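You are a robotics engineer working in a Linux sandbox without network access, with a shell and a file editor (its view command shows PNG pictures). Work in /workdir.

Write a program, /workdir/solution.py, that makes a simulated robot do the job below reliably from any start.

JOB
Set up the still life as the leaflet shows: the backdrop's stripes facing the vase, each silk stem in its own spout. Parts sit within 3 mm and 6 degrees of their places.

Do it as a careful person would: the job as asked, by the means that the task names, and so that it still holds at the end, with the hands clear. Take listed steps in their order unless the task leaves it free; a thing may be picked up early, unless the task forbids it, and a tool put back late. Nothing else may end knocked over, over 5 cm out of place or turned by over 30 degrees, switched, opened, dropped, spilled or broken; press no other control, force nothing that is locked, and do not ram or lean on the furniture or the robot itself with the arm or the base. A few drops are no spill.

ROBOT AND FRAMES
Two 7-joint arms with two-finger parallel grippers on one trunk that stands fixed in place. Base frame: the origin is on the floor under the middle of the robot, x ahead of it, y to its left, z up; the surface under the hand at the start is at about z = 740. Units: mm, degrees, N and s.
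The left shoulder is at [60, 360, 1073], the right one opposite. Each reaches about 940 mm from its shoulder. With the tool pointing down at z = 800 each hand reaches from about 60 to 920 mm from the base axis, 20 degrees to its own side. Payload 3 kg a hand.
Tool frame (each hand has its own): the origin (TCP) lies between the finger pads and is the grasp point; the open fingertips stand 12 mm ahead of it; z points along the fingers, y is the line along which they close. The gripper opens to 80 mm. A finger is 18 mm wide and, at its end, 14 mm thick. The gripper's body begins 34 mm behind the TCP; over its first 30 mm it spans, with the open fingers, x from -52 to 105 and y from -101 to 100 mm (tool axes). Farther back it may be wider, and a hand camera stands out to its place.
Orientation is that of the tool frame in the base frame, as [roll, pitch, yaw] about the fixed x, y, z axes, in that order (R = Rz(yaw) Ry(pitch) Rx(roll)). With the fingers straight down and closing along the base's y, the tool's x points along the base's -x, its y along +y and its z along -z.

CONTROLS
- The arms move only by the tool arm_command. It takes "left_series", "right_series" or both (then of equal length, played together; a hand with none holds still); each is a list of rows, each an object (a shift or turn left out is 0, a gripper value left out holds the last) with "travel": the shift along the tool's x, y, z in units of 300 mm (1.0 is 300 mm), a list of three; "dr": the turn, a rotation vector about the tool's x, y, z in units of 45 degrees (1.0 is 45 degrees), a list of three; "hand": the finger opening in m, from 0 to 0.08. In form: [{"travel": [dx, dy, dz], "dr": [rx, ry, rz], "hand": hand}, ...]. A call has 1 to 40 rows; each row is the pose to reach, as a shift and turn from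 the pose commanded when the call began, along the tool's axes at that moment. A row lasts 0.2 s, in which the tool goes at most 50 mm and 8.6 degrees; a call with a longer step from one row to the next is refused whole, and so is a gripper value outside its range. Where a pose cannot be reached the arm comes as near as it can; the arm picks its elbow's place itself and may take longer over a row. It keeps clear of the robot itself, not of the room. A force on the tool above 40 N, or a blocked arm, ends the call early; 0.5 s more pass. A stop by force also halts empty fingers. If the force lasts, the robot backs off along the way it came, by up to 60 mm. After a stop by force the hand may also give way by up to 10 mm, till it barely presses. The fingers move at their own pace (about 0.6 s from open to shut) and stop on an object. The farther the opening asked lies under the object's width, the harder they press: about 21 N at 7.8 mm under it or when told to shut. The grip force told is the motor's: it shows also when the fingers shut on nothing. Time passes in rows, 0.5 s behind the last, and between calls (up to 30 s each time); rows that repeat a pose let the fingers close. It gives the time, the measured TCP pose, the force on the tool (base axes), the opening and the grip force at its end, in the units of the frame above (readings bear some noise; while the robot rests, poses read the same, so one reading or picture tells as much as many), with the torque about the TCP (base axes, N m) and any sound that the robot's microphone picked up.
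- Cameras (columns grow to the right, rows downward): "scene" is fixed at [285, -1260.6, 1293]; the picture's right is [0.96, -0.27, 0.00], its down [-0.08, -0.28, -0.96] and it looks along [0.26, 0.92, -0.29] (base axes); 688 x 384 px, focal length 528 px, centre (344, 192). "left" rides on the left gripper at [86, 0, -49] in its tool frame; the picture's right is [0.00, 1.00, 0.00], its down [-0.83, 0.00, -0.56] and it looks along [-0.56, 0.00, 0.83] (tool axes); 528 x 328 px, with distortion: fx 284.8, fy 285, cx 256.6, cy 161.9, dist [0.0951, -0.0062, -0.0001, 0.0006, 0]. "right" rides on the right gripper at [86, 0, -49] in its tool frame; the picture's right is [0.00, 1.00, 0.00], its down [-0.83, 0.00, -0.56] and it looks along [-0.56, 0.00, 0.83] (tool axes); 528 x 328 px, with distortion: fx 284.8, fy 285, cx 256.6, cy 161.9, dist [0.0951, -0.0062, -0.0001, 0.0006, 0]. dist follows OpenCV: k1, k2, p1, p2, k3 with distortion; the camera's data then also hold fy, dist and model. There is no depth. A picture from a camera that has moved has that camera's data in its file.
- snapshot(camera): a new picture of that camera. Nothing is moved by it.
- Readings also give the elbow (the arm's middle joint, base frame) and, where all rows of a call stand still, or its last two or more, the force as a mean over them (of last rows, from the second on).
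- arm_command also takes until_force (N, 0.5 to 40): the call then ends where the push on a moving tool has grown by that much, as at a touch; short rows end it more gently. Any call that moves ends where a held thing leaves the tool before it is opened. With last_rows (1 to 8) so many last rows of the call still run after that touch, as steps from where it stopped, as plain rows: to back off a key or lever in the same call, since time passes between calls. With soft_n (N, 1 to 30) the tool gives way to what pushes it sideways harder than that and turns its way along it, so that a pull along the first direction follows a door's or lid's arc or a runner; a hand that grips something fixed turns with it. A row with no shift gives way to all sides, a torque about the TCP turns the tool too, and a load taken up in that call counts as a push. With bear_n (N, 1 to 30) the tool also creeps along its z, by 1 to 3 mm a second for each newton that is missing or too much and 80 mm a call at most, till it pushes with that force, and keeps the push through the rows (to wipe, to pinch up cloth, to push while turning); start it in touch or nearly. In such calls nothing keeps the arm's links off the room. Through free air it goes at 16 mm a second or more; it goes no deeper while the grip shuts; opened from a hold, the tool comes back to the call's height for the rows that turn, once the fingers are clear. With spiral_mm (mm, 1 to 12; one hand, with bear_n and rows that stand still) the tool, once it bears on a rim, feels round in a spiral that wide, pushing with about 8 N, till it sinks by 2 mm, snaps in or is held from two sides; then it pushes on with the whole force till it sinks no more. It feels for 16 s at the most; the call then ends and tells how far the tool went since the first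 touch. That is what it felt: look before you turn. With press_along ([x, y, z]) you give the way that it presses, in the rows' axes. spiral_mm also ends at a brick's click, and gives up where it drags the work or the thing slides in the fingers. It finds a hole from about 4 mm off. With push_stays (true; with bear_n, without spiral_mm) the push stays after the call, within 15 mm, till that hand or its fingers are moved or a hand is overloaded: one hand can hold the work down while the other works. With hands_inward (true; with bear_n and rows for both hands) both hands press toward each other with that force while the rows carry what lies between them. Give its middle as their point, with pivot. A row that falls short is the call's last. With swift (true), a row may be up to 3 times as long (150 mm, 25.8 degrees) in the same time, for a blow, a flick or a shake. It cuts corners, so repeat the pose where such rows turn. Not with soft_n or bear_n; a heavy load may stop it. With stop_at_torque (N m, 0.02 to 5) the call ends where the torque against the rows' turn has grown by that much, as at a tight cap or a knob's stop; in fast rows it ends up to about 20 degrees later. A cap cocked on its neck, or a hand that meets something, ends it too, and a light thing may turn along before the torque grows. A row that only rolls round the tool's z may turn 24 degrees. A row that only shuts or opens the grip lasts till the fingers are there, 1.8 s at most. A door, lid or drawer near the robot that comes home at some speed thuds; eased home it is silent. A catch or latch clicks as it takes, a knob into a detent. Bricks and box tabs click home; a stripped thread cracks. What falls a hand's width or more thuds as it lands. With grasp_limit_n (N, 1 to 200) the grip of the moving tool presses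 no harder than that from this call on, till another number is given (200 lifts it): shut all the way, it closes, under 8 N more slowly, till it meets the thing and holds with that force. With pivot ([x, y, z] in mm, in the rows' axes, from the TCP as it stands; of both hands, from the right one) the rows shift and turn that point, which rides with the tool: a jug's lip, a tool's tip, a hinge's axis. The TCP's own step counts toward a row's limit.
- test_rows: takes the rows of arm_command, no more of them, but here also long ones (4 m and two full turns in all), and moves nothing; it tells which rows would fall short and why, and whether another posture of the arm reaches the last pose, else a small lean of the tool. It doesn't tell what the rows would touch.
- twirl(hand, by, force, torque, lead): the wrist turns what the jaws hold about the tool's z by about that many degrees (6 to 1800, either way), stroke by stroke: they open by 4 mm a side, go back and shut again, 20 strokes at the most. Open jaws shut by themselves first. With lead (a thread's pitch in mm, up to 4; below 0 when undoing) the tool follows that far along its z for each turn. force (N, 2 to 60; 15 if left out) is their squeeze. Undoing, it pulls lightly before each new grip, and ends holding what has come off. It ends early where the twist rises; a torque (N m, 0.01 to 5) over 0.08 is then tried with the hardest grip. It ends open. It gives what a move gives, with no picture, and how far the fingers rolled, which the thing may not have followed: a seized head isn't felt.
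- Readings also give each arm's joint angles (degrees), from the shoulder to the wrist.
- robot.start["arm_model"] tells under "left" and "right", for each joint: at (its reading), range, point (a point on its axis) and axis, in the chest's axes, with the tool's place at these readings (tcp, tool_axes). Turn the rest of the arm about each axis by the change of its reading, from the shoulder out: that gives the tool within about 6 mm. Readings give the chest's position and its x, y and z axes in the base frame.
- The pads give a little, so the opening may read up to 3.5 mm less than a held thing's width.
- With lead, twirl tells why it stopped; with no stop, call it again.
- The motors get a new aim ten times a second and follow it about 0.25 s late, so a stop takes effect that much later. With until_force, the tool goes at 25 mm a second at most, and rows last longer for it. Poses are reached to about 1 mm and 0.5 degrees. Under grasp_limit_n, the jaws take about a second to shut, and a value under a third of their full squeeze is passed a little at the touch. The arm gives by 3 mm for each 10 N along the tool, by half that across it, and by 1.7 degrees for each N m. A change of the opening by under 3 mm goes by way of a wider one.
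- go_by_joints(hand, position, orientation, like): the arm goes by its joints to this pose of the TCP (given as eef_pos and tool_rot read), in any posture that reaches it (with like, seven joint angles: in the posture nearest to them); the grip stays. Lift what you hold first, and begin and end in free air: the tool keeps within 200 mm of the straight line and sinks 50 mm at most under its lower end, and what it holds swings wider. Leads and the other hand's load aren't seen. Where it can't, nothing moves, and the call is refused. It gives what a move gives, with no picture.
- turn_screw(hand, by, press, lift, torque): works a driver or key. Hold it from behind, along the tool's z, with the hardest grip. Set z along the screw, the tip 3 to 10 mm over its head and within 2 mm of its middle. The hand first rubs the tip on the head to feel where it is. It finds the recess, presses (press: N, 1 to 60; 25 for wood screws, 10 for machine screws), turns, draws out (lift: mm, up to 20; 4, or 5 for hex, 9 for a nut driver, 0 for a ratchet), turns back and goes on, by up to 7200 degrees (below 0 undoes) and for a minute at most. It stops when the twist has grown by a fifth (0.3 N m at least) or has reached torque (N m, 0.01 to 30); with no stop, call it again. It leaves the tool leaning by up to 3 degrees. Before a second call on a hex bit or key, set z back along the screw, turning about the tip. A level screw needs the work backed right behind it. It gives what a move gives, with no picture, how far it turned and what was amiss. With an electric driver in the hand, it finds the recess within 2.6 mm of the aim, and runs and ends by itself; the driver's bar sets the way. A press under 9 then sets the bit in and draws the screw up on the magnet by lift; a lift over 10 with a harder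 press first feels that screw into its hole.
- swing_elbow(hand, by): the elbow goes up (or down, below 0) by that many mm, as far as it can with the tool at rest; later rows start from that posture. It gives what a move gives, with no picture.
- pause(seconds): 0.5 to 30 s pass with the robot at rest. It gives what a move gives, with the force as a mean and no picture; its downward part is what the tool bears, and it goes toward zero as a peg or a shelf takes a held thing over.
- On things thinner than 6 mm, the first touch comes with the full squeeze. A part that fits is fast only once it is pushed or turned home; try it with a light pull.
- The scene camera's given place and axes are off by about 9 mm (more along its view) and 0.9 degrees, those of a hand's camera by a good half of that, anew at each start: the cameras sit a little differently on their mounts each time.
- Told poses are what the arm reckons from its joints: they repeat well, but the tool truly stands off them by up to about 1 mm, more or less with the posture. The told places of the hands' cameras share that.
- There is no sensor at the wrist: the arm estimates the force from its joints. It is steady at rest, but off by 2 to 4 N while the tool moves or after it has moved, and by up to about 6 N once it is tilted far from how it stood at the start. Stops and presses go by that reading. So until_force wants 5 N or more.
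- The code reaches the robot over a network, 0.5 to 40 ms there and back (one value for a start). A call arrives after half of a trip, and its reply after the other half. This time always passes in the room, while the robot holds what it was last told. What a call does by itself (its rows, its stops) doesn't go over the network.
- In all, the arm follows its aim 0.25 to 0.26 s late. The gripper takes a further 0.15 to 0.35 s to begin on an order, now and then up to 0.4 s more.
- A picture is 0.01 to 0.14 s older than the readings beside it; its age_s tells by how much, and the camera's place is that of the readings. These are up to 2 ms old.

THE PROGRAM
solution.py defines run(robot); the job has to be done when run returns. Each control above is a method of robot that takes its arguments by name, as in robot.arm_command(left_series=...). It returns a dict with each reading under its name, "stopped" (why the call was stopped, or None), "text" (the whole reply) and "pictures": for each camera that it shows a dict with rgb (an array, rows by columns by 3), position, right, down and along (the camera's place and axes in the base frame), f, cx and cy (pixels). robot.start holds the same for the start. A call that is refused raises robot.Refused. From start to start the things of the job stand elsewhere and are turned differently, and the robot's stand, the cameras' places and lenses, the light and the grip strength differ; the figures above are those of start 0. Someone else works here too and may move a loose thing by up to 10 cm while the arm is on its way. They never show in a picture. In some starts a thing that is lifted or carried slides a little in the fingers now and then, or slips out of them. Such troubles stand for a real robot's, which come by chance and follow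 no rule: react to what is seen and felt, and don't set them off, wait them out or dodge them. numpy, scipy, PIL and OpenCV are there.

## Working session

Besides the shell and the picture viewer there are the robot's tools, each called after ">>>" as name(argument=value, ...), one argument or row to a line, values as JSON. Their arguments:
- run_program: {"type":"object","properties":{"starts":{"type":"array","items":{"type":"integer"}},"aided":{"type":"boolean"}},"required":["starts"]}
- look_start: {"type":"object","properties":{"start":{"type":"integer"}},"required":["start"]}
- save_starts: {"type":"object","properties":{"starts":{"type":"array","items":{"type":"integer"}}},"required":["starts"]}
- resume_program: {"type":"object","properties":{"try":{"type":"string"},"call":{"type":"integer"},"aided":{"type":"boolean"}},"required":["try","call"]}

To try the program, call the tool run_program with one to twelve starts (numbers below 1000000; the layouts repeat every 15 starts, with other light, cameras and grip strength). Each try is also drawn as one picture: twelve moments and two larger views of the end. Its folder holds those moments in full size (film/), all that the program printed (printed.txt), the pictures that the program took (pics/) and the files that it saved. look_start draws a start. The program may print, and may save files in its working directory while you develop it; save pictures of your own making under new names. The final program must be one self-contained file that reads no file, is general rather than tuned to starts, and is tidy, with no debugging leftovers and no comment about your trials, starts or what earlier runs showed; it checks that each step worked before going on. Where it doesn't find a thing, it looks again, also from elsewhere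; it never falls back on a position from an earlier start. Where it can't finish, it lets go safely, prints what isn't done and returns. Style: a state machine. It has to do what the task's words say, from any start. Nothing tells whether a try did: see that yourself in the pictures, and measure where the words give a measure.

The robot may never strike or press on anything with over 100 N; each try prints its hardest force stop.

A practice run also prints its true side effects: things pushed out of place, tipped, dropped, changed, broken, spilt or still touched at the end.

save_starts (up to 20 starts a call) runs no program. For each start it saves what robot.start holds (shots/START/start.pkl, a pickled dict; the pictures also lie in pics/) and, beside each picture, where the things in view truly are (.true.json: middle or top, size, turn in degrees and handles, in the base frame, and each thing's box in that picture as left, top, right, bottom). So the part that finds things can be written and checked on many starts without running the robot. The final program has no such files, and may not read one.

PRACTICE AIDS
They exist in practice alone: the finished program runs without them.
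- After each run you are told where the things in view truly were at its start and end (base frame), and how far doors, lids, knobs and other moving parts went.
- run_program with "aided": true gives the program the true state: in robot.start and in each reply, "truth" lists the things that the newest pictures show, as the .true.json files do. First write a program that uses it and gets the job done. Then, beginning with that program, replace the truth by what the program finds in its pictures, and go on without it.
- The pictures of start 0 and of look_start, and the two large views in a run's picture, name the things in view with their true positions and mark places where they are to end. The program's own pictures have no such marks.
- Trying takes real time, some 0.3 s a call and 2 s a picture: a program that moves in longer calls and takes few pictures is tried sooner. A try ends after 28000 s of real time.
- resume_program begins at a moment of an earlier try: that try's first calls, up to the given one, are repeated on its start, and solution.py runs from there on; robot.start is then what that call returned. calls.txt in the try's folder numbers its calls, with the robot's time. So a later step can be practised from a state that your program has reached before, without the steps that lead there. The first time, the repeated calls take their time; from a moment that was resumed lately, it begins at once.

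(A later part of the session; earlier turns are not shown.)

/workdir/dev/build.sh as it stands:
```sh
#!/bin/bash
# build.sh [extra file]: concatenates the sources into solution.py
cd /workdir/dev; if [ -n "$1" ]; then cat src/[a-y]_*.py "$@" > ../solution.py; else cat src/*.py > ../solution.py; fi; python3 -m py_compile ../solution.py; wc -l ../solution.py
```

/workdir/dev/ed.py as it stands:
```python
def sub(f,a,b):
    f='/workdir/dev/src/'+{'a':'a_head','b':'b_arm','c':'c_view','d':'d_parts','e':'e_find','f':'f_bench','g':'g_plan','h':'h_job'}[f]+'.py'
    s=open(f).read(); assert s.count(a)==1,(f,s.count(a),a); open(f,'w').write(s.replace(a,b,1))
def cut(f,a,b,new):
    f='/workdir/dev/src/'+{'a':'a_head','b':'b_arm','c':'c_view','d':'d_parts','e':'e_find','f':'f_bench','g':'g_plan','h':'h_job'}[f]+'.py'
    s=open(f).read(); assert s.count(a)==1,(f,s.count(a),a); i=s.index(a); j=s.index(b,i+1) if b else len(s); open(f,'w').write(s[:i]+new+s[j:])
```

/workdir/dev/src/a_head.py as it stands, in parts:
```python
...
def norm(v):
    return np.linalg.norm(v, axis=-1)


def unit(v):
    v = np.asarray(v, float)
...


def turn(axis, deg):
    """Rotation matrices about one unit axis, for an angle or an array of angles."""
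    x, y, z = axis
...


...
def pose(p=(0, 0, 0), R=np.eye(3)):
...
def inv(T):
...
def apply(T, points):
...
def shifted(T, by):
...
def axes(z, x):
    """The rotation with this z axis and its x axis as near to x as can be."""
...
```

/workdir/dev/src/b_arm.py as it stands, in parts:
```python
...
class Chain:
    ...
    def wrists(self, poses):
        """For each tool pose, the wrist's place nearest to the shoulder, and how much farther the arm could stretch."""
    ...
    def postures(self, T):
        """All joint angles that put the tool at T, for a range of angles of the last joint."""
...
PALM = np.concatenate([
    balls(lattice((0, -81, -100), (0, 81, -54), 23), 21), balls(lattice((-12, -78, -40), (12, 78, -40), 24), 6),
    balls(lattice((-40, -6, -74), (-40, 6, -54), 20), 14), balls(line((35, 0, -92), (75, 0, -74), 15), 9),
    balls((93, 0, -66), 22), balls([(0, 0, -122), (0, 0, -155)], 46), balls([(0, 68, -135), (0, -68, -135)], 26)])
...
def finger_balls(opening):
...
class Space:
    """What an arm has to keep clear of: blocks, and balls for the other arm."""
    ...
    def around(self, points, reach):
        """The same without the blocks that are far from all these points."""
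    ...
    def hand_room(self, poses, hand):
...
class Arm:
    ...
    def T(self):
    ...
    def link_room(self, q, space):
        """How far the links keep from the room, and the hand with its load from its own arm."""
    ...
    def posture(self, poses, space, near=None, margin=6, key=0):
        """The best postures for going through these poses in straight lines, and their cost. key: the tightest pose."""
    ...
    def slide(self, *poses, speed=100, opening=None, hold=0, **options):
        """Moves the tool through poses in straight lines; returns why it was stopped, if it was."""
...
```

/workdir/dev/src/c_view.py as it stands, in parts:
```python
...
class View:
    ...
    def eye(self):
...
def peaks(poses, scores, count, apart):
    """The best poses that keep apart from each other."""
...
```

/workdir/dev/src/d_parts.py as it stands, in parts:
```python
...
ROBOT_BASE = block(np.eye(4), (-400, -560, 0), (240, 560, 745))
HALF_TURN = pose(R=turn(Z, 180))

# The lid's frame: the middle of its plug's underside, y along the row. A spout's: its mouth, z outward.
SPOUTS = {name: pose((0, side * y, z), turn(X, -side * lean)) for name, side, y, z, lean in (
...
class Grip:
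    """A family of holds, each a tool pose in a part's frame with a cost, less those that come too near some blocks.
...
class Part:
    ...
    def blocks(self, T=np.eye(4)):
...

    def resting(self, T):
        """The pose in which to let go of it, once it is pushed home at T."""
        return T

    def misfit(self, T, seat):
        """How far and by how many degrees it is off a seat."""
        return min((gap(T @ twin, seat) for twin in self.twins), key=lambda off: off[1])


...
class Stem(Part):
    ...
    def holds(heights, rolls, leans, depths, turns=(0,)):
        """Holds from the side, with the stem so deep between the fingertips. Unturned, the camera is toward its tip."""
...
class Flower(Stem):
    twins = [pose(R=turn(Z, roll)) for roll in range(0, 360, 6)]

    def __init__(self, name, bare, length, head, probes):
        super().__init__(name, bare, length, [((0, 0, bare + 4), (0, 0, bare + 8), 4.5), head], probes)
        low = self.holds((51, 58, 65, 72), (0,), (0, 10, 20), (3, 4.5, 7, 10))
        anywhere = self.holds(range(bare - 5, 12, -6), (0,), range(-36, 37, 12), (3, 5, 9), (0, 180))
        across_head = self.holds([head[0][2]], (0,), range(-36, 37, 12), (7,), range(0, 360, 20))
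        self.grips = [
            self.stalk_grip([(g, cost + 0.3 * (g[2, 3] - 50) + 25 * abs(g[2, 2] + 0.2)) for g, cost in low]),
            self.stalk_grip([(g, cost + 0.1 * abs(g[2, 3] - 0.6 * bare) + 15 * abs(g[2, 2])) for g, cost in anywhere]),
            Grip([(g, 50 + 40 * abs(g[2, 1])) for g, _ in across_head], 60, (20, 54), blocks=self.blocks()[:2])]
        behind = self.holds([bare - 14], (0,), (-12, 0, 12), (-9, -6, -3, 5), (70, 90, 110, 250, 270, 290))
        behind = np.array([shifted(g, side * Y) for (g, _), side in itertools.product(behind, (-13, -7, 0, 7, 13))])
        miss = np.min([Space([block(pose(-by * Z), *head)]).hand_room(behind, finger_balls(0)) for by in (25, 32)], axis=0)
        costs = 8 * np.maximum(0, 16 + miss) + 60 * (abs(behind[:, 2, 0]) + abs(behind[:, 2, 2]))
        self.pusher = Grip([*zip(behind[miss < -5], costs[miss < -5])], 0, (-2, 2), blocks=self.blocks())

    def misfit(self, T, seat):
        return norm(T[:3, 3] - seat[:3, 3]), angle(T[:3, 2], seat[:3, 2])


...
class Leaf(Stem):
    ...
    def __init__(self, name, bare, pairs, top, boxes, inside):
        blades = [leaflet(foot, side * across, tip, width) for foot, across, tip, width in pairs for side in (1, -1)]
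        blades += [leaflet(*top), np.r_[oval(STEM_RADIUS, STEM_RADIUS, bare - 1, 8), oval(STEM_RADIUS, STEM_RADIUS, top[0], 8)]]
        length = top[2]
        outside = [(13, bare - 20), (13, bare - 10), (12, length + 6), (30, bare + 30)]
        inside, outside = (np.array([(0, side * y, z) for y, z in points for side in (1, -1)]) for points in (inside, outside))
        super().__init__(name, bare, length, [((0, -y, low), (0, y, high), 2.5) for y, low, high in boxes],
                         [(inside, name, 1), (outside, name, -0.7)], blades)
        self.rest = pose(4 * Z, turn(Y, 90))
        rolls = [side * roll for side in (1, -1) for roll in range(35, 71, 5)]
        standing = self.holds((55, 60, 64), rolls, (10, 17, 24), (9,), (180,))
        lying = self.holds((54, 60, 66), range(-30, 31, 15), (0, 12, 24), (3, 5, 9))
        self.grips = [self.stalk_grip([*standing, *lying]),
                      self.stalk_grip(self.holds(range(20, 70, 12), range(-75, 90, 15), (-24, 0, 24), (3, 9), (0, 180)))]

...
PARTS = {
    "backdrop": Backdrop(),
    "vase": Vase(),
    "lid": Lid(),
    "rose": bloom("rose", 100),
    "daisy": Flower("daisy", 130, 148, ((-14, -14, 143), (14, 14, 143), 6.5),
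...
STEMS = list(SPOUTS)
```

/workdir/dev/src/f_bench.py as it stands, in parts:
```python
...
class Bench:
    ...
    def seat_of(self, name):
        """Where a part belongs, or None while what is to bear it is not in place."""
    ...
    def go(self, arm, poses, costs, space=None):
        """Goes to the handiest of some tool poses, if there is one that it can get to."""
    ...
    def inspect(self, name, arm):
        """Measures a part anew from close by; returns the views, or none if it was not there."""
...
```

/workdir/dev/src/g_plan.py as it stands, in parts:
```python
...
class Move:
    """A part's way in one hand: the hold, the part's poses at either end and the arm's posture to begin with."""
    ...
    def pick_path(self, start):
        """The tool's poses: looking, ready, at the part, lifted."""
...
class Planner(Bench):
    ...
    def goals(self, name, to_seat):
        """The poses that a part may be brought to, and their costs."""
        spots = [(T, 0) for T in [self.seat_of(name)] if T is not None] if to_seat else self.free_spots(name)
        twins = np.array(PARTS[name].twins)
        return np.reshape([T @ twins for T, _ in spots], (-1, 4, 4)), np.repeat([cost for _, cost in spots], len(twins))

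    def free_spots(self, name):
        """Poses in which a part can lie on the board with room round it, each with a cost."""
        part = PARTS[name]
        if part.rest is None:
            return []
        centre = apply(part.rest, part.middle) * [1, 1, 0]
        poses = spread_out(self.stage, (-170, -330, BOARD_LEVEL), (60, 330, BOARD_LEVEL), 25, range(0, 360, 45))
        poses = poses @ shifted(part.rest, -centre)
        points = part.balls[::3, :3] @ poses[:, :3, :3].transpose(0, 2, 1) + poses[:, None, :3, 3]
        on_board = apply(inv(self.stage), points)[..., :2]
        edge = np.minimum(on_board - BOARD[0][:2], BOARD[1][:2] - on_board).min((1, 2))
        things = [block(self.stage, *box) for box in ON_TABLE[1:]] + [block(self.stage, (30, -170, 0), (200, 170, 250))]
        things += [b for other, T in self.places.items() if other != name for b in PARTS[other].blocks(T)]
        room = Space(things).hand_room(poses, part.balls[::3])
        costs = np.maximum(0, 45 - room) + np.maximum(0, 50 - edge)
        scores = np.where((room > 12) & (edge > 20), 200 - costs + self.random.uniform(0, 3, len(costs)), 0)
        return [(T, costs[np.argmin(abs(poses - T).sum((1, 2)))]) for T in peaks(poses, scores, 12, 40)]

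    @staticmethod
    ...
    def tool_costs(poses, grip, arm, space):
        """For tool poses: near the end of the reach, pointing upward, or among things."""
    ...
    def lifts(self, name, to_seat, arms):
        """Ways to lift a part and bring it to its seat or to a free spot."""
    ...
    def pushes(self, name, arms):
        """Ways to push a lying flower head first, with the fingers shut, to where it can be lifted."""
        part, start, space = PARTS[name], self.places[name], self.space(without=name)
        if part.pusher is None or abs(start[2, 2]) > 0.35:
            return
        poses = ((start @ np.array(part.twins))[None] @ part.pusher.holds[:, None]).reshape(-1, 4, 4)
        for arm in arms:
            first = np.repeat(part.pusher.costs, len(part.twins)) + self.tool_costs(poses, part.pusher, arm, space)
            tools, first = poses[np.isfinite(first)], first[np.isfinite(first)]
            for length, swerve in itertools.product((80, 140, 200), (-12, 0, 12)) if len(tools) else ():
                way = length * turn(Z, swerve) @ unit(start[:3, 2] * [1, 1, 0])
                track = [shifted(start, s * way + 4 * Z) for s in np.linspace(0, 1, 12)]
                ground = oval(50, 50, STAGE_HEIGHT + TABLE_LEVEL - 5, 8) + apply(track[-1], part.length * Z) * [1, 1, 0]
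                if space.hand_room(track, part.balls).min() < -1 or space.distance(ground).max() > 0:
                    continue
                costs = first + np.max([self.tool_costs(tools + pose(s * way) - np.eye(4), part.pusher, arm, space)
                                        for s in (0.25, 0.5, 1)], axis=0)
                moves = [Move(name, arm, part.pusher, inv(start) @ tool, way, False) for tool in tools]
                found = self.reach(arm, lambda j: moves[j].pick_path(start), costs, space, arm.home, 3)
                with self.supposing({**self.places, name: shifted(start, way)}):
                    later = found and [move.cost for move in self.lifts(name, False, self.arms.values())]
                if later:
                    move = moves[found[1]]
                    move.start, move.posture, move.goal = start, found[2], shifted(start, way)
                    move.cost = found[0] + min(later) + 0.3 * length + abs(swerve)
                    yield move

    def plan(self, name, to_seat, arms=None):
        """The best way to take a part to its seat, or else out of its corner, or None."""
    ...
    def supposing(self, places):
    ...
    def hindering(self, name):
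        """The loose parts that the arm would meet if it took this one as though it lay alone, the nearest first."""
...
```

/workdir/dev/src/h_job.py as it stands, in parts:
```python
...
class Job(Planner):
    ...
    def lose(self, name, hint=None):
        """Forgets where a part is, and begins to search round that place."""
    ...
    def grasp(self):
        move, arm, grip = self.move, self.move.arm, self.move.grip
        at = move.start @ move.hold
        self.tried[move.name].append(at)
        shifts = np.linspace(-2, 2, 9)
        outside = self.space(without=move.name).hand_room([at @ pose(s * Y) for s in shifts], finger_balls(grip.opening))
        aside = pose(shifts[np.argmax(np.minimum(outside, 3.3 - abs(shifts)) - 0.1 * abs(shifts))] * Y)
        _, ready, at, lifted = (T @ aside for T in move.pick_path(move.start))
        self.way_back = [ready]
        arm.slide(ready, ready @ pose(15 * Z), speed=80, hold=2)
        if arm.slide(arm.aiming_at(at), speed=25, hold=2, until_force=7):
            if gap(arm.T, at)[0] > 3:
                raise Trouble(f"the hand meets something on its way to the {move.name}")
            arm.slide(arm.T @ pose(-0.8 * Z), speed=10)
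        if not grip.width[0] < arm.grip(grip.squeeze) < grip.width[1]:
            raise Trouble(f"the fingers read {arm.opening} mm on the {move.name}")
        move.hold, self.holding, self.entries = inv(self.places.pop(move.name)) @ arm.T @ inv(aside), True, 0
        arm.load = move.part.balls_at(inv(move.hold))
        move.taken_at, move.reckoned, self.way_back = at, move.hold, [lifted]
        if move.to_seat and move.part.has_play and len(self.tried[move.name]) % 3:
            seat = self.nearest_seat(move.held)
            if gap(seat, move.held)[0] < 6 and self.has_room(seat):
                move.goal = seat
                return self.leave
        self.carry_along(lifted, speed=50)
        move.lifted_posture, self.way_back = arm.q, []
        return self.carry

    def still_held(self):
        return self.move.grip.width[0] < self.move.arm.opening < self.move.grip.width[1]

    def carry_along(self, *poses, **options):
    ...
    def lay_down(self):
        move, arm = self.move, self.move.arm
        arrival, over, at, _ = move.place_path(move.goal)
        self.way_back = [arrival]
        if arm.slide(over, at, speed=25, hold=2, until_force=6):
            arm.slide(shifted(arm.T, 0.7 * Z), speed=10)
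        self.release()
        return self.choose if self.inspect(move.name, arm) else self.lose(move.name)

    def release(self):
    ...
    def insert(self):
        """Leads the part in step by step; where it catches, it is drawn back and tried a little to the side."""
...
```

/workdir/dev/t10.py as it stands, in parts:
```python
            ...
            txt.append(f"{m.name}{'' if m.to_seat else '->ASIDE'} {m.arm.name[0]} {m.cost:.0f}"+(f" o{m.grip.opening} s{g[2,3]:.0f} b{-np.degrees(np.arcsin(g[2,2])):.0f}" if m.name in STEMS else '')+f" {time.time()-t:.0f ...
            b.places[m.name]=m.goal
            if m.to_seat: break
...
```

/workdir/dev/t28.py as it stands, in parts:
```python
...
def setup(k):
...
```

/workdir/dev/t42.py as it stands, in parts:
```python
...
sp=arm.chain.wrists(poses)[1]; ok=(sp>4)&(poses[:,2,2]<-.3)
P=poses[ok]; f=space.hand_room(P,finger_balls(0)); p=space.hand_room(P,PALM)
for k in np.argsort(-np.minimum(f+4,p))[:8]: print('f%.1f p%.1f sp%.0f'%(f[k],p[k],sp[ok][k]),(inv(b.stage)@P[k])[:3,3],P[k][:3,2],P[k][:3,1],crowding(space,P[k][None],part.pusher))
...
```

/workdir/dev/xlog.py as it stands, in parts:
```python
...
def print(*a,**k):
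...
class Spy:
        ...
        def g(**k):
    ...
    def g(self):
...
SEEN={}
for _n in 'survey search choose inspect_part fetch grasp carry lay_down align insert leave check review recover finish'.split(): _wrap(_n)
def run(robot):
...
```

```bash
cd /workdir/dev; cat > t43.py <<'E'
from t28 import *
b=setup(9); name='rose'; part=PARTS[name]
for n in ('backdrop','vase','lid'): b.places[n]=b.seat_of(n)
for n in ('fern','sprig'): b.places.pop(n)
start=b.places[name]; space=b.space(without=name); arm=b.arms['left']; rng=np.random.default_rng(0)
space=space.around(apply(start,[0*Z,240*Z]),260); own=Space(part.blocks(start)); ax=unit(start[:3,2]*[1,1,0])
N=1500000
R=Rotation.random(N,random_state=1).as_matrix(); R=R[(R[:,2,2]<-.7)&(R[:,0,2]>0.1)]
for op in (0,20,50):
  poses=np.tile(np.eye(4),(len(R),1,1)); poses[:,:3,:3]=R; poses[:,:3,3]=apply(start,90*Z)+rng.uniform([-25,-8,-5],[25,10+op/2+7*(op>0),25],(len(R),3))
  sp=arm.chain.wrists(poses)[1]; P=poses[sp>6]; sp=sp[sp>6]
  k=space.hand_room(P,PALM[::9])>4; P,sp=P[k],sp[k]
  fb=finger_balls(op)
  k=(space.hand_room(P,fb)>1)&(own.hand_room(P,fb)>1.5); P,sp=P[k],sp[k]
  p=np.min([space.hand_room(P+pose(s*ax)-np.eye(4),PALM) for s in (0,20,40,70,100)],axis=0); k=p>4; P,sp,p=P[k],sp[k],p[k]
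  pts=fb[:,:3]@P[:,:3,:3].transpose(0,2,1)+P[:,None,:3,3]; loc=apply(inv(start),pts)
  rad=np.where(loc[...,2]<112,norm(loc[...,:2])-fb[:,3],99).min(1)
  print(op,len(P))
  for k in np.argsort(rad)[:6]: print('  radial %.1f p%.1f sp%.0f'%(rad[k],p[k],sp[k]),(inv(b.stage)@P[k])[:3,3],P[k][:3,2],P[k][:3,1],(inv(start)@P[k])[:3,3])
E
time python3 t43.py
```

```text
0 15
  radial 9.3 p4.6 sp7 [127.05 180.46  13.19] [ 0.31 -0.3  -0.9 ] [0.85 0.51 0.12] [-21.94   8.22  90.55]
  radial 9.5 p5.1 sp7 [135.93 183.02  15.95] [ 0.41 -0.14 -0.9 ] [ 0.17 -0.96  0.23] [-24.45   0.06  95.06]
  radial 10.2 p5.5 sp14 [128.02 185.21  15.14] [ 0.34 -0.35 -0.87] [-0.13 -0.94  0.32] [-23.62   8.26  95.5 ]
  radial 13.8 p5.7 sp11 [118.9  185.85  13.72] [ 0.3  -0.18 -0.94] [-0.82 -0.55 -0.15] [-22.27  17.31  94.14]
  radial 14.0 p6.9 sp15 [119.43 187.62  14.25] [ 0.31 -0.24 -0.92] [-0.8  -0.58 -0.12] [-22.7   17.17  96.01]
  radial 14.2 p4.4 sp9 [111.04 175.6   11.17] [ 0.21 -0.38 -0.9 ] [-0.95 -0.3  -0.09] [-20.38  22.85  82.35]
20 3
  radial 11.2 p5.5 sp9 [114.25 178.25  14.29] [ 0.22 -0.36 -0.91] [0.92 0.39 0.07] [-23.32  20.27  85.78]
  radial 12.6 p5.1 sp10 [114.52 183.16  13.79] [ 0.26 -0.23 -0.94] [0.92 0.36 0.16] [-22.54  21.03  90.6 ]
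  radial 15.5 p7.2 sp11 [113.17 177.22  15.82] [ 0.28 -0.17 -0.94] [0.86 0.48 0.17] [-24.91  21.11  84.64]
50 53
  radial 5.5 p5.2 sp7 [133.03 208.6    8.21] [ 0.37 -0.01 -0.93] [ 0.12 -0.99  0.07] [-15.35   8.25 119.  ]
  radial 7.5 p6.6 sp7 [132.25 216.52   7.53] [ 0.33 -0.1  -0.94] [ 0.15 -0.98  0.15] [-14.25  10.68 126.52]
  radial 9.4 p4.5 sp18 [121.04 216.06   5.98] [ 0.34 -0.08 -0.94] [ 0.05 -0.99  0.1 ] [-12.86  21.54 123.65]
  radial 9.6 p4.3 sp15 [120.9  215.59   4.57] [ 0.32 -0.09 -0.94] [-0.07 -0.99  0.08] [-11.48  21.58 123.09]
  radial 10.2 p7.9 sp7 [129.95 206.75   9.91] [ 0.34 -0.06 -0.94] [ 0.27 -0.95  0.16] [-17.19  10.88 116.64]
  radial 10.3 p5.2 sp13 [132.92 204.9   10.52] [ 0.4  -0.12 -0.91] [ 0.01 -0.99  0.13] [-17.86   7.59 115.49]
real	0m3.378s
user	0m4.484s
sys	0m0.333s
```

```bash
cd /workdir/dev; cat > /tmp/e1.py <<'E'
import sys; sys.path.insert(0,'/workdir/dev')
from ed import *
cut('d','''        behind = self.holds(''','''
    def misfit(self, T, seat):
        return norm(T[:3, 3] - seat[:3, 3]), angle''','''        astride = self.holds([bare + 19], (0, 2, 4), (-8, 0, 8), (-6, -4, -2, 1), (80, 90, 100, 260, 270, 280))
        astride = [shifted(g, side * Y) for (g, _), side in itertools.product(astride, (-10, -5, 0, 5, 10))]
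        self.pusher = Grip([(g, 40 * abs(g[2, 0]) + 4 * norm(g[:2, 3] * [1, 0.7])) for g in astride], 52, (49, 55), 52, self.blocks())
''')
sub('g','''push a lying flower head first, with the fingers shut, to where it can be lifted.''','''push a lying flower, with its head between the open fingers, to where it can be lifted.''')
E
python3 /tmp/e1.py; sed -i 's/finger_balls(0)/finger_balls(52)/' t42.py; python3 t42.py;  time python3 t10.py 9
```

```text
f7.6 p7.6 sp6 [126.96 212.55   6.86] [ 0.28 -0.15 -0.95] [-0.08 -0.99  0.13] [29.16]
f23.4 p6.8 sp9 [142.39 208.83  14.01] [ 0.41 -0.18 -0.9 ] [-0.11 -0.98  0.14] [31.57]
f11.5 p6.6 sp6 [131.21 211.59   7.72] [ 0.31 -0.15 -0.94] [-0.09 -0.99  0.13] [30.92]
f11.9 p6.5 sp6 [126.96 212.55   6.86] [ 0.28 -0.15 -0.95] [-0.25 -0.97  0.08] [36.09]
f21.7 p6.5 sp9 [142.39 208.83  14.01] [ 0.41 -0.18 -0.9 ] [-0.27 -0.96  0.07] [36.39]
f16.0 p6.4 sp7 [135.08 210.65   9.52] [ 0.35 -0.16 -0.92] [-0.1  -0.99  0.14] [31.47]
f12.7 p6.2 sp6 [131.21 211.59   7.72] [ 0.31 -0.15 -0.94] [-0.25 -0.96  0.07] [36.54]
f20.5 p6.1 sp8 [138.97 209.72  11.31] [ 0.38 -0.17 -0.91] [-0.1  -0.98  0.14] [32.08]
564 564 27
479.1211910777153 [16.56 78.27  0.  ] [-20.74  -0.29 121.51] [ -0.27  -0.96   0.07   0.44  -0.19  -0.88 141.85 208.96  13.73]
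469.11783194595074 [-0.08 80.    0.  ] [-20.74  -0.29 121.51] [ -0.27  -0.96   0.07   0.44  -0.19  -0.88 141.85 208.96  13.73]
487.7275983605432 [ 28.97 136.97   0.  ] [-20.74  -0.29 121.51] [ -0.27  -0.96   0.07   0.44  -0.19  -0.88 141.85 208.96  13.73]
468.418588176287 [ -0.14 140.     0.  ] [-18.52   3.48 121.51] [ -0.11  -0.98   0.14   0.41  -0.18  -0.9  138.18 209.88  11.52]
451.0184690940106 [ -0.2 200.    0. ] [-14.49  11.25 121.51] [ -0.26  -0.96   0.07   0.34  -0.16  -0.92 130.64 211.72   7.49]
2.6129326820373535
9 | backdrop l 168 1s | vase r 57 0s | lid r 57 0s | FAIL rose | daisy l 107 o11 s73 b10 1s | poppy r 104 o11 s67 b10 1s | sprig r 148 o11 s65 b17 0s | fern l 101 o11 s65 b24 0s
real	0m6.756s
user	0m8.742s
sys	0m0.113s
```

```bash
cd /workdir/dev; cat > t44.py <<'E'
from t28 import *
b=setup(9); name='rose'; part=PARTS[name]
for n in ('backdrop','vase','lid'): b.places[n]=b.seat_of(n)
print(b.hindering('rose'))
for n in ('fern','sprig'):
    m=b.plan(n,False); print(n,m and (m.cost,m.hold[:3].round(2),(inv(b.stage)@m.goal)[:3].round(2)))
for gone in ('fern','sprig'):
    with b.supposing({k:T for k,T in b.places.items() if k!=gone}):
        m=b.plan('rose',False); print('without',gone,m and m.cost)
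E
python3 t44.py
```

```text
['fern', 'sprig']
fern None
sprig None
without fern 471.4026997172847
without sprig None
```

```bash
cd /workdir/dev; cat > /tmp/e1.py <<'E'
import sys; sys.path.insert(0,'/workdir/dev')
from ed import *
sub('d','''HALF_TURN = pose(R=turn(Z, 180))
''','''HALF_TURN = pose(R=turn(Z, 180))
ROLLS = [pose(R=turn(Z, roll)) for roll in range(0, 360, 6)]
''')
sub('d','''    twins = [pose(R=turn(Z, roll)) for roll in range(0, 360, 6)]
''','''    twins = ROLLS
''')
sub('d','''        self.rest = pose(4 * Z, turn(Y, 90))
''','')
sub('d','''    def misfit(self, T, seat):
        """How far and by''','''    def settled(self, T):
        """How it comes to lie when it is let go at T over the board."""
        return T

    def misfit(self, T, seat):
        """How far and by''')
sub('d','''    def resting(self, T):
        """Sagging''','''    def settled(self, T):
        return pose(T[:3, 3] - 2 * Z, axes(T[:3, 2] * [1, 1, 0], Z))

    def resting(self, T):
        """Sagging''')
sub('g','''        twins = np.array(PARTS[name].twins)
        return np.reshape([T @ twins''','''        twins = np.array(ROLLS if name in STEMS and not to_seat else PARTS[name].twins)
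        return np.reshape([T @ twins''')
sub('h','''        self.carry_along(lifted, speed=50)
        move.lifted_posture''','''        if grip is move.part.pusher:
            return self.push
        self.carry_along(lifted, speed=50)
        move.lifted_posture''')
sub('h','''    def still_held(self):''','''    def push(self):
        """Shoves the part along the table, as far as it will go."""
        move, arm = self.move, self.move.arm
        arm.slide(shifted(arm.aim, move.lift), speed=25, until_force=7)
        arm.slide(shifted(arm.aim, -3 * unit(move.lift)), speed=15)
        return self.leave_aside

    def still_held(self):''')
sub('h','''        self.release()
        return self.choose if self.inspect(move.name, arm) else self.lose(move.name)
''','''        return self.leave_aside

    def leave_aside(self):
        name, arm = self.move.name, self.move.arm
        self.release()
        self.places[name] = PARTS[name].settled(self.places[name])
        return self.choose if self.inspect(name, arm) else self.lose(name)
''')
E
python3 /tmp/e1.py; sed -i 's/grasp carry lay_down align/grasp push carry lay_down leave_aside align/' xlog.py; python3 t44.py; time python3 t10.py 9 12 3 14
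```

```text
['fern', 'sprig']
fern (np.float64(104.88112985715517), array([[ 0.14,  0.94,  0.31, -0.94],
       [ 0.38, -0.34,  0.86, -2.58],
       [ 0.91,  0.  , -0.41, 65.22]]), array([[   0.95,   -0.31,    0.  , -147.  ],
       [   0.05,    0.15,    0.99, -163.58],
       [  -0.31,   -0.94,    0.16,  -12.  ]]))
sprig (np.float64(107.50951841423732), array([[ 0.17,  0.91,  0.39, -1.16],
       [ 0.37, -0.42,  0.83, -2.48],
       [ 0.91,  0.  , -0.41, 65.22]]), array([[   0.06,    0.14,    0.99, -154.64],
       [  -0.91,    0.41,    0.  , -232.22],
       [  -0.4 ,   -0.9 ,    0.16,  -12.  ]]))
without fern 471.4026997172847
without sprig None
9 | backdrop l 168 1s | vase r 57 0s | lid r 57 0s | fern->ASIDE l 116 o11 s65 b24 4s | sprig->ASIDE r 108 o11 s65 b24 4s | rose->ASIDE l 464 o52 s122 b8 3s | rose l 285 o11 s72 b-0 0s | daisy l 107 o11 s73 b10 1s | poppy r 104 o11 s67 b10 1s | sprig r 133 o11 s65 b17 0s | fern->ASIDE r 48 o11 s65 b10 1s | fern->ASIDE r 53 o11 s65 b10 1s | fern->ASIDE r 38 o11 s65 b10 1s | fern->ASIDE r 41 o11 s65 b17 1s | fern->ASIDE r 39 o11 s65 b17 1s | fern->ASIDE r 33 o11 s65 b17 1s | fern->ASIDE r 38 o11 s65 b10 1s
12 | poppy->ASIDE l 97 o11 s98 b24 1s | backdrop l 108 1s | vase r 62 0s | lid r 57 0s | rose r 157 o11 s60 b10 0s | daisy->ASIDE l 262 o11 s123 b-12 0s | daisy l 91 o11 s59 b10 1s | poppy r 71 o11 s65 b10 1s | sprig r 132 o11 s65 b24 0s | fern l 106 o11 s65 b24 0s
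3 | rose->ASIDE l 104 o11 s75 b20 1s | backdrop l 43 0s | vase r 53 0s | lid r 52 0s | rose r 91 o11 s52 b10 1s | daisy l 93 o11 s59 b10 1s | poppy->ASIDE l 148 o60 s144 b24 1s | poppy r 67 o11 s65 b10 1s | sprig r 179 o11 s65 b24 0s | fern l 94 o11 s65 b24 0s
14 | vase->ASIDE r 33 0s | rose->ASIDE l 142 o11 s92 b24 1s | backdrop l 54 0s | vase r 59 0s | lid r 54 0s | rose r 96 o11 s65 b10 1s | daisy l 129 o11 s74 b10 0s | poppy r 93 o11 s59 b10 1s | sprig r 193 o11 s65 b24 0s | fern l 97 o11 s65 b24 0s
real	0m33.223s
user	0m46.509s
sys	0m0.288s
```

```bash
cd /workdir/dev; sed -i 's/b.places\[m.name\]=m.goal$/b.places[m.name]=m.goal if m.to_seat else m.part.settled(m.goal); txt[-1]+="" if m.to_seat else str(apply(inv(b.stage)@m.goal,m.part.middle)[:2].round())/' t10.py; python3 t10.py 9; cat > t44.py <<'E'
from t28 import *
b=setup(9); name='rose'; part=PARTS[name]
for n in ('backdrop','vase','lid'): b.places[n]=b.seat_of(n)
m=b.plan('fern',False); b.places['fern']=m.part.settled(m.goal)
for k in range(2):
  print([(round(m.cost),m.lift.round().tolist(),m.hold[:3,3].round().tolist()) for m in b.pushes('rose',b.arms.values())])
  b.places.pop('sprig',0)
E
python3 t44.py
```

```text
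9 | backdrop l 168 1s | vase r 57 0s | lid r 57 0s | fern->ASIDE l 116 o11 s65 b24 4s[-147. -159.] | sprig->ASIDE r 108 o11 s65 b24 4s[ -55. -306.] | rose->ASIDE l 464 o52 s122 b8 3s[131. 357.] | rose l 285 o11 s72 b-0 0s | daisy l 107 o11 s73 b10 1s | poppy r 104 o11 s67 b10 1s | FAIL sprig | FAIL fern
[]
[]
```

```bash
cd /workdir/dev; cat >> t44.py <<'E'
print((inv(b.stage)@b.places['fern'])[:3])
start=b.places[name]; space=b.space(without=name); arm=b.arms['left']
poses = ((start @ np.array(part.twins))[None] @ part.pusher.holds[:, None]).reshape(-1, 4, 4)
first=b.tool_costs(poses, part.pusher, arm, space); print(np.isfinite(first).sum())
for k in np.nonzero(np.isfinite(first))[0]:
    T=poses[k]; q=arm.chain.postures(T)
    m=Move(name,arm,part.pusher,inv(start)@T,140*Y,False)
    print('c%.0f spare%.1f nq%d'%(first[k],arm.chain.wrists(T[None])[1][0],len(q)),arm.link_room(q,space).max().round() if len(q) else None,arm.posture(m.pick_path(start),space,arm.home,key=2) is not None,T[:3,2],T[:3,0])
E
python3 t44.py
```

```text
[]
[]
[[  -0.      1.      0.   -147.  ]
 [   0.     -0.      1.   -261.36]
 [   1.      0.     -0.    -14.  ]]
27
c56 spare7.9 nq14 61.0 True [ 0.38 -0.17 -0.91] [ 0.92 -0.04  0.39]
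c53 spare11.9 nq17 62.0 True [ 0.38 -0.17 -0.91] [ 0.92 -0.04  0.39]
c58 spare5.7 nq12 61.0 True [ 0.28 -0.15 -0.95] [ 0.96 -0.04  0.29]
c61 spare7.9 nq16 62.0 True [ 0.38 -0.17 -0.91] [ 0.89 -0.21  0.41]
c65 spare5.7 nq12 61.0 True [ 0.28 -0.15 -0.95] [ 0.93 -0.21  0.31]
c61 spare6.7 nq14 61.0 True [ 0.38 -0.17 -0.91] [ 0.92 -0.04  0.39]
c62 spare4.8 nq9 61.0 True [ 0.28 -0.15 -0.95] [ 0.96 -0.04  0.29]
c68 spare4.8 nq9 61.0 True [ 0.28 -0.15 -0.95] [ 0.93 -0.21  0.31]
c51 spare13.0 nq18 63.0 True [ 0.44 -0.18 -0.88] [ 0.89 -0.04  0.45]
c57 spare7.2 nq15 61.0 True [ 0.35 -0.16 -0.92] [ 0.93 -0.04  0.36]
c54 spare11.3 nq17 62.0 True [ 0.35 -0.16 -0.92] [ 0.93 -0.04  0.36]
c55 spare13.0 nq18 63.0 True [ 0.44 -0.18 -0.88] [ 0.86 -0.21  0.47]
c62 spare7.2 nq14 61.0 True [ 0.35 -0.16 -0.92] [ 0.9  -0.21  0.37]
c58 spare11.3 nq16 62.0 True [ 0.35 -0.16 -0.92] [ 0.9  -0.21  0.37]
c62 spare6.1 nq12 61.0 True [ 0.35 -0.16 -0.92] [ 0.93 -0.04  0.36]
c67 spare6.1 nq13 61.0 True [ 0.35 -0.16 -0.92] [ 0.9  -0.21  0.37]
c54 spare8.9 nq16 62.0 True [ 0.41 -0.18 -0.9 ] [ 0.91 -0.04  0.42]
c52 spare12.6 nq16 62.0 True [ 0.41 -0.18 -0.9 ] [ 0.91 -0.04  0.42]
c58 spare6.3 nq13 61.0 True [ 0.31 -0.15 -0.94] [ 0.95 -0.04  0.32]
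c55 spare10.4 nq14 62.0 True [ 0.31 -0.15 -0.94] [ 0.95 -0.04  0.32]
c59 spare8.9 nq15 62.0 True [ 0.41 -0.18 -0.9 ] [ 0.87 -0.21  0.44]
c64 spare6.3 nq14 61.0 True [ 0.31 -0.15 -0.94] [ 0.92 -0.21  0.34]
c60 spare10.4 nq16 62.0 True [ 0.31 -0.15 -0.94] [ 0.92 -0.21  0.34]
c59 spare7.7 nq16 61.0 True [ 0.41 -0.18 -0.9 ] [ 0.91 -0.04  0.42]
c63 spare5.3 nq12 61.0 True [ 0.31 -0.15 -0.94] [ 0.95 -0.04  0.32]
c64 spare7.7 nq16 61.0 True [ 0.41 -0.18 -0.9 ] [ 0.87 -0.21  0.44]
c69 spare5.3 nq11 61.0 True [ 0.31 -0.15 -0.94] [ 0.92 -0.21  0.34]
```

```bash
cd /workdir/dev; cat > t44.py <<'E'
from t28 import *
b=setup(9); name='rose'; part=PARTS[name]
for n in ('backdrop','vase','lid'): b.places[n]=b.seat_of(n)
m=b.plan('fern',False); b.places['fern']=m.part.settled(m.goal)
print([(apply(inv(b.stage)@T,part.middle)[:2].round().tolist(),round(c)) for T,c in b.free_spots(name)])
start=b.places[name]
for L in (80,140,200):
  for sw in (0,12):
    way=L*turn(Z,sw)@unit(start[:3,2]*[1,1,0])
    with b.supposing({**b.places,name:shifted(start,way)}):
        print(L,sw,[[round(m.cost) for m in b.lifts(name,seat,b.arms.values())] for seat in (False,False,True)])
E
python3 t44.py
```

```text
[([14.0, -232.0], 0), ([-9.0, -281.0], 0), ([-32.0, -257.0], 0), ([-32.0, -257.0], 0), ([-32.0, -306.0], 0), ([-55.0, -281.0], 0), ([14.0, -281.0], 0), ([-32.0, -281.0], 0), ([-9.0, -232.0], 0), ([-32.0, -232.0], 0), ([-101.0, -281.0], 1), ([-32.0, -232.0], 1)]
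80 0 [[], [], []]
80 12 [[], [], []]
140 0 [[341], [], [347, 338]]
140 12 [[], [], [373, 393]]
200 0 [[], [], []]
200 12 [[], [], [285, 317, 312]]
```

```bash
cd /workdir/dev; cat > /tmp/e1.py <<'E'
import sys; sys.path.insert(0,'/workdir/dev')
from ed import *
sub('g','''        return [(T, costs[np.argmin(abs(poses - T).sum((1, 2)))]) for T in peaks(poses, scores, 12, 40)]
''','''        spots = [T for side in (1, -1) for T in peaks(poses, scores * (side * on_board[..., 1].mean(1) > 0), 7, 50)]
        return [(T, costs[np.argmin(abs(poses - T).sum((1, 2)))]) for T in spots]
''')
sub('g','''                    later = found and [move.cost for move in self.lifts(name, False, self.arms.values())]
''','''                    later = found and [move.cost for to_seat in (True, False)
                                       for move in self.lifts(name, to_seat, self.arms.values())]
''')
sub('d','''        lying = self.holds((54, 60, 66), range(-30, 31, 15), (0, 12, 24), (3, 5, 9))
''','''        lying = self.holds((54, 60, 66), range(-30, 31, 15), (0, 12, 24), (2, 3, 5, 9))
''')
sub('d','''range(-75, 90, 15), (-24, 0, 24), (3, 9), (0, 180)))]''','''range(-75, 90, 15), (-24, 0, 24), (2, 4, 9), (0, 180)))]''')
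sub('d','''        return pose(T[:3, 3] - 2 * Z, axes(''','''        return pose(T[:3, 3] - 1.8 * Z, axes(''')
E
python3 /tmp/e1.py; python3 t44.py; time python3 t10.py 9
```

```text
[([-9.0, 281.0], 22), ([-78.0, 281.0], 22), ([-124.0, 37.0], 25), ([-124.0, 37.0], 27), ([-147.0, 12.0], 45), ([-147.0, 12.0], 52), ([14.0, -232.0], 0), ([-9.0, -281.0], 0), ([-32.0, -257.0], 0), ([-32.0, -306.0], 0), ([-9.0, -257.0], 1), ([-9.0, -232.0], 0), ([-101.0, -281.0], 1)]
80 0 [[285, 281, 277, 273, 289, 284], [291, 289, 283, 292, 291, 278], []]
80 12 [[294, 288, 342, 328, 269, 287, 276], [313, 292, 342, 327, 275, 287, 283], []]
140 0 [[354, 338, 337, 323, 355, 340, 335, 271, 286, 314, 279, 310], [341, 328, 325, 312, 342, 328, 325, 271, 286, 314, 279, 310], [347, 338]]
140 12 [[360, 384, 305, 291, 315, 300, 334, 249, 212, 260, 237, 264], [360, 384, 305, 291, 315, 300, 334, 255, 219, 259, 264, 237], [373, 393]]
200 0 [[220, 232, 207, 266, 219, 256, 279, 307, 313, 310], [220, 232, 207, 266, 219, 256, 279, 307, 313, 310], []]
200 12 [[280, 315, 307, 181, 177, 190, 179, 224, 190, 179, 180, 192, 199], [271, 322, 297, 183, 182, 188, 175, 219, 179, 180, 187, 199, 191], [285, 317, 312]]
9 | backdrop l 168 1s | vase r 57 0s | lid r 57 0s | fern->ASIDE l 116 o11 s65 b24 4s[-147. -159.] | rose->ASIDE l 503 o52 s122 b8 3s[131. 357.] | rose l 285 o11 s72 b-0 0s | daisy l 107 o11 s73 b10 1s | poppy r 104 o11 s67 b10 1s | sprig r 148 o11 s65 b17 0s | fern r 229 o11 s66 b-0 0s
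real	0m10.932s
user	0m14.530s
sys	0m0.136s
```

```bash
cd /workdir/dev; cat > /tmp/e1.py <<'E'
import sys; sys.path.insert(0,'/workdir/dev')
from ed import *
sub('h','''        self.tried[move.name].append(at)
''','''        self.tried[move.name].append(at)
        self.reviewed = False
''')
E
python3 /tmp/e1.py; ./build.sh xlog.py; python3 t10.py 0 1 2 4 5 6 7 8 10 11 13 | sed 's/ [0-9]*s//g; s/ o11//g' | cut -c1-330
```

```text
2343 ../solution.py
0 | poppy->ASIDE l 11454 b-12[ -78. -208.] | backdrop l 45 | vase r 58 | lid r 53 | rose r 13974 b10 | daisy l 9459 b10 | poppy r 6852 b10 |prig r 16365 b24 | fern l 9265 b24
1 | backdrop l 60 | poppy->ASIDE r 6153 b10[-124. -232.] | vase r 47 | lid l 52 | daisy->ASIDE r 5566 b10[  -9. -257.] | rose r 13867 b10 | daisy r 9859 b10 | poppy r 6959 b10 |prig r 15665 b24 | fern l 9265 b24
2 | backdrop l 102 | vase r 70 | lid r 58 | rose l 8766 b10 | daisy->ASIDE r 64113 b-0[  -9. -232.] | daisy r 10353 b20 | poppy r 11874 b10 |prig r 14561 b17 | fern l 9065 b24
4 | backdrop l 54 | vase r 68 | lid r 58 | rose r 16472 b-0 | daisy l 12274 b10 | poppy l 20372 b-0 |prig r 17165 b24 | fern l 10265 b24
5 | poppy->ASIDE r 127 o60144 b24[ -32. -306.] | backdrop l 104 | vase r 62 | lid r 65 | rose r 12274 b10 | daisy l 10074 b10 | poppy r 6352 b10 |prig r 13865 b24 | fern l 9665 b24
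6 | backdrop l 54 | vase r 53 | lid r 50 | rose l 20051 b-0 | daisy l 11874 b10 | poppy r 9867 b10 |prig r 23161 b24 | fern l 9665 b24
7 | poppy->ASIDE l 11073 b10[ -78. -208.] | backdrop l 53 | vase r 62 | lid r 45 | rose r 10352 b10 | daisy r 18151 b-0 | poppy r 6665 b10 |prig r 23061 b24 | fern l 9365 b24
8 | lid->ASIDE r 128[-147. -281.] | backdrop r 89 | vase r 79 | lid r 53 | rose l 18465 b-0 | daisy l 9873 b10 | poppy r 8953 b20 |prig r 15765 b24 | fern l 10565 b24
10 | backdrop r 92 | vase r 58 | lid r 56 | rose r 14751 b-0 | daisy r 11152 b10 | poppy r 17374 b10 |prig r 16065 b24 | fern l 11165 b24
11 | poppy->ASIDE l 100110 b24[ -78. -232.] | backdrop l 60 | vase r 59 | lid r 54 | rose l 11168 b20 | daisy l 17853 b10 | poppy r 6665 b10 |prig r 14165 b24 | fern l 9365 b24
13 | backdrop l 92 | vase r 53 | lid l 60 | rose r 14067 b10 | daisy l 9473 b10 | poppy l 14173 b10 |prig r 13265 b24 | fern l 10065 b24
```

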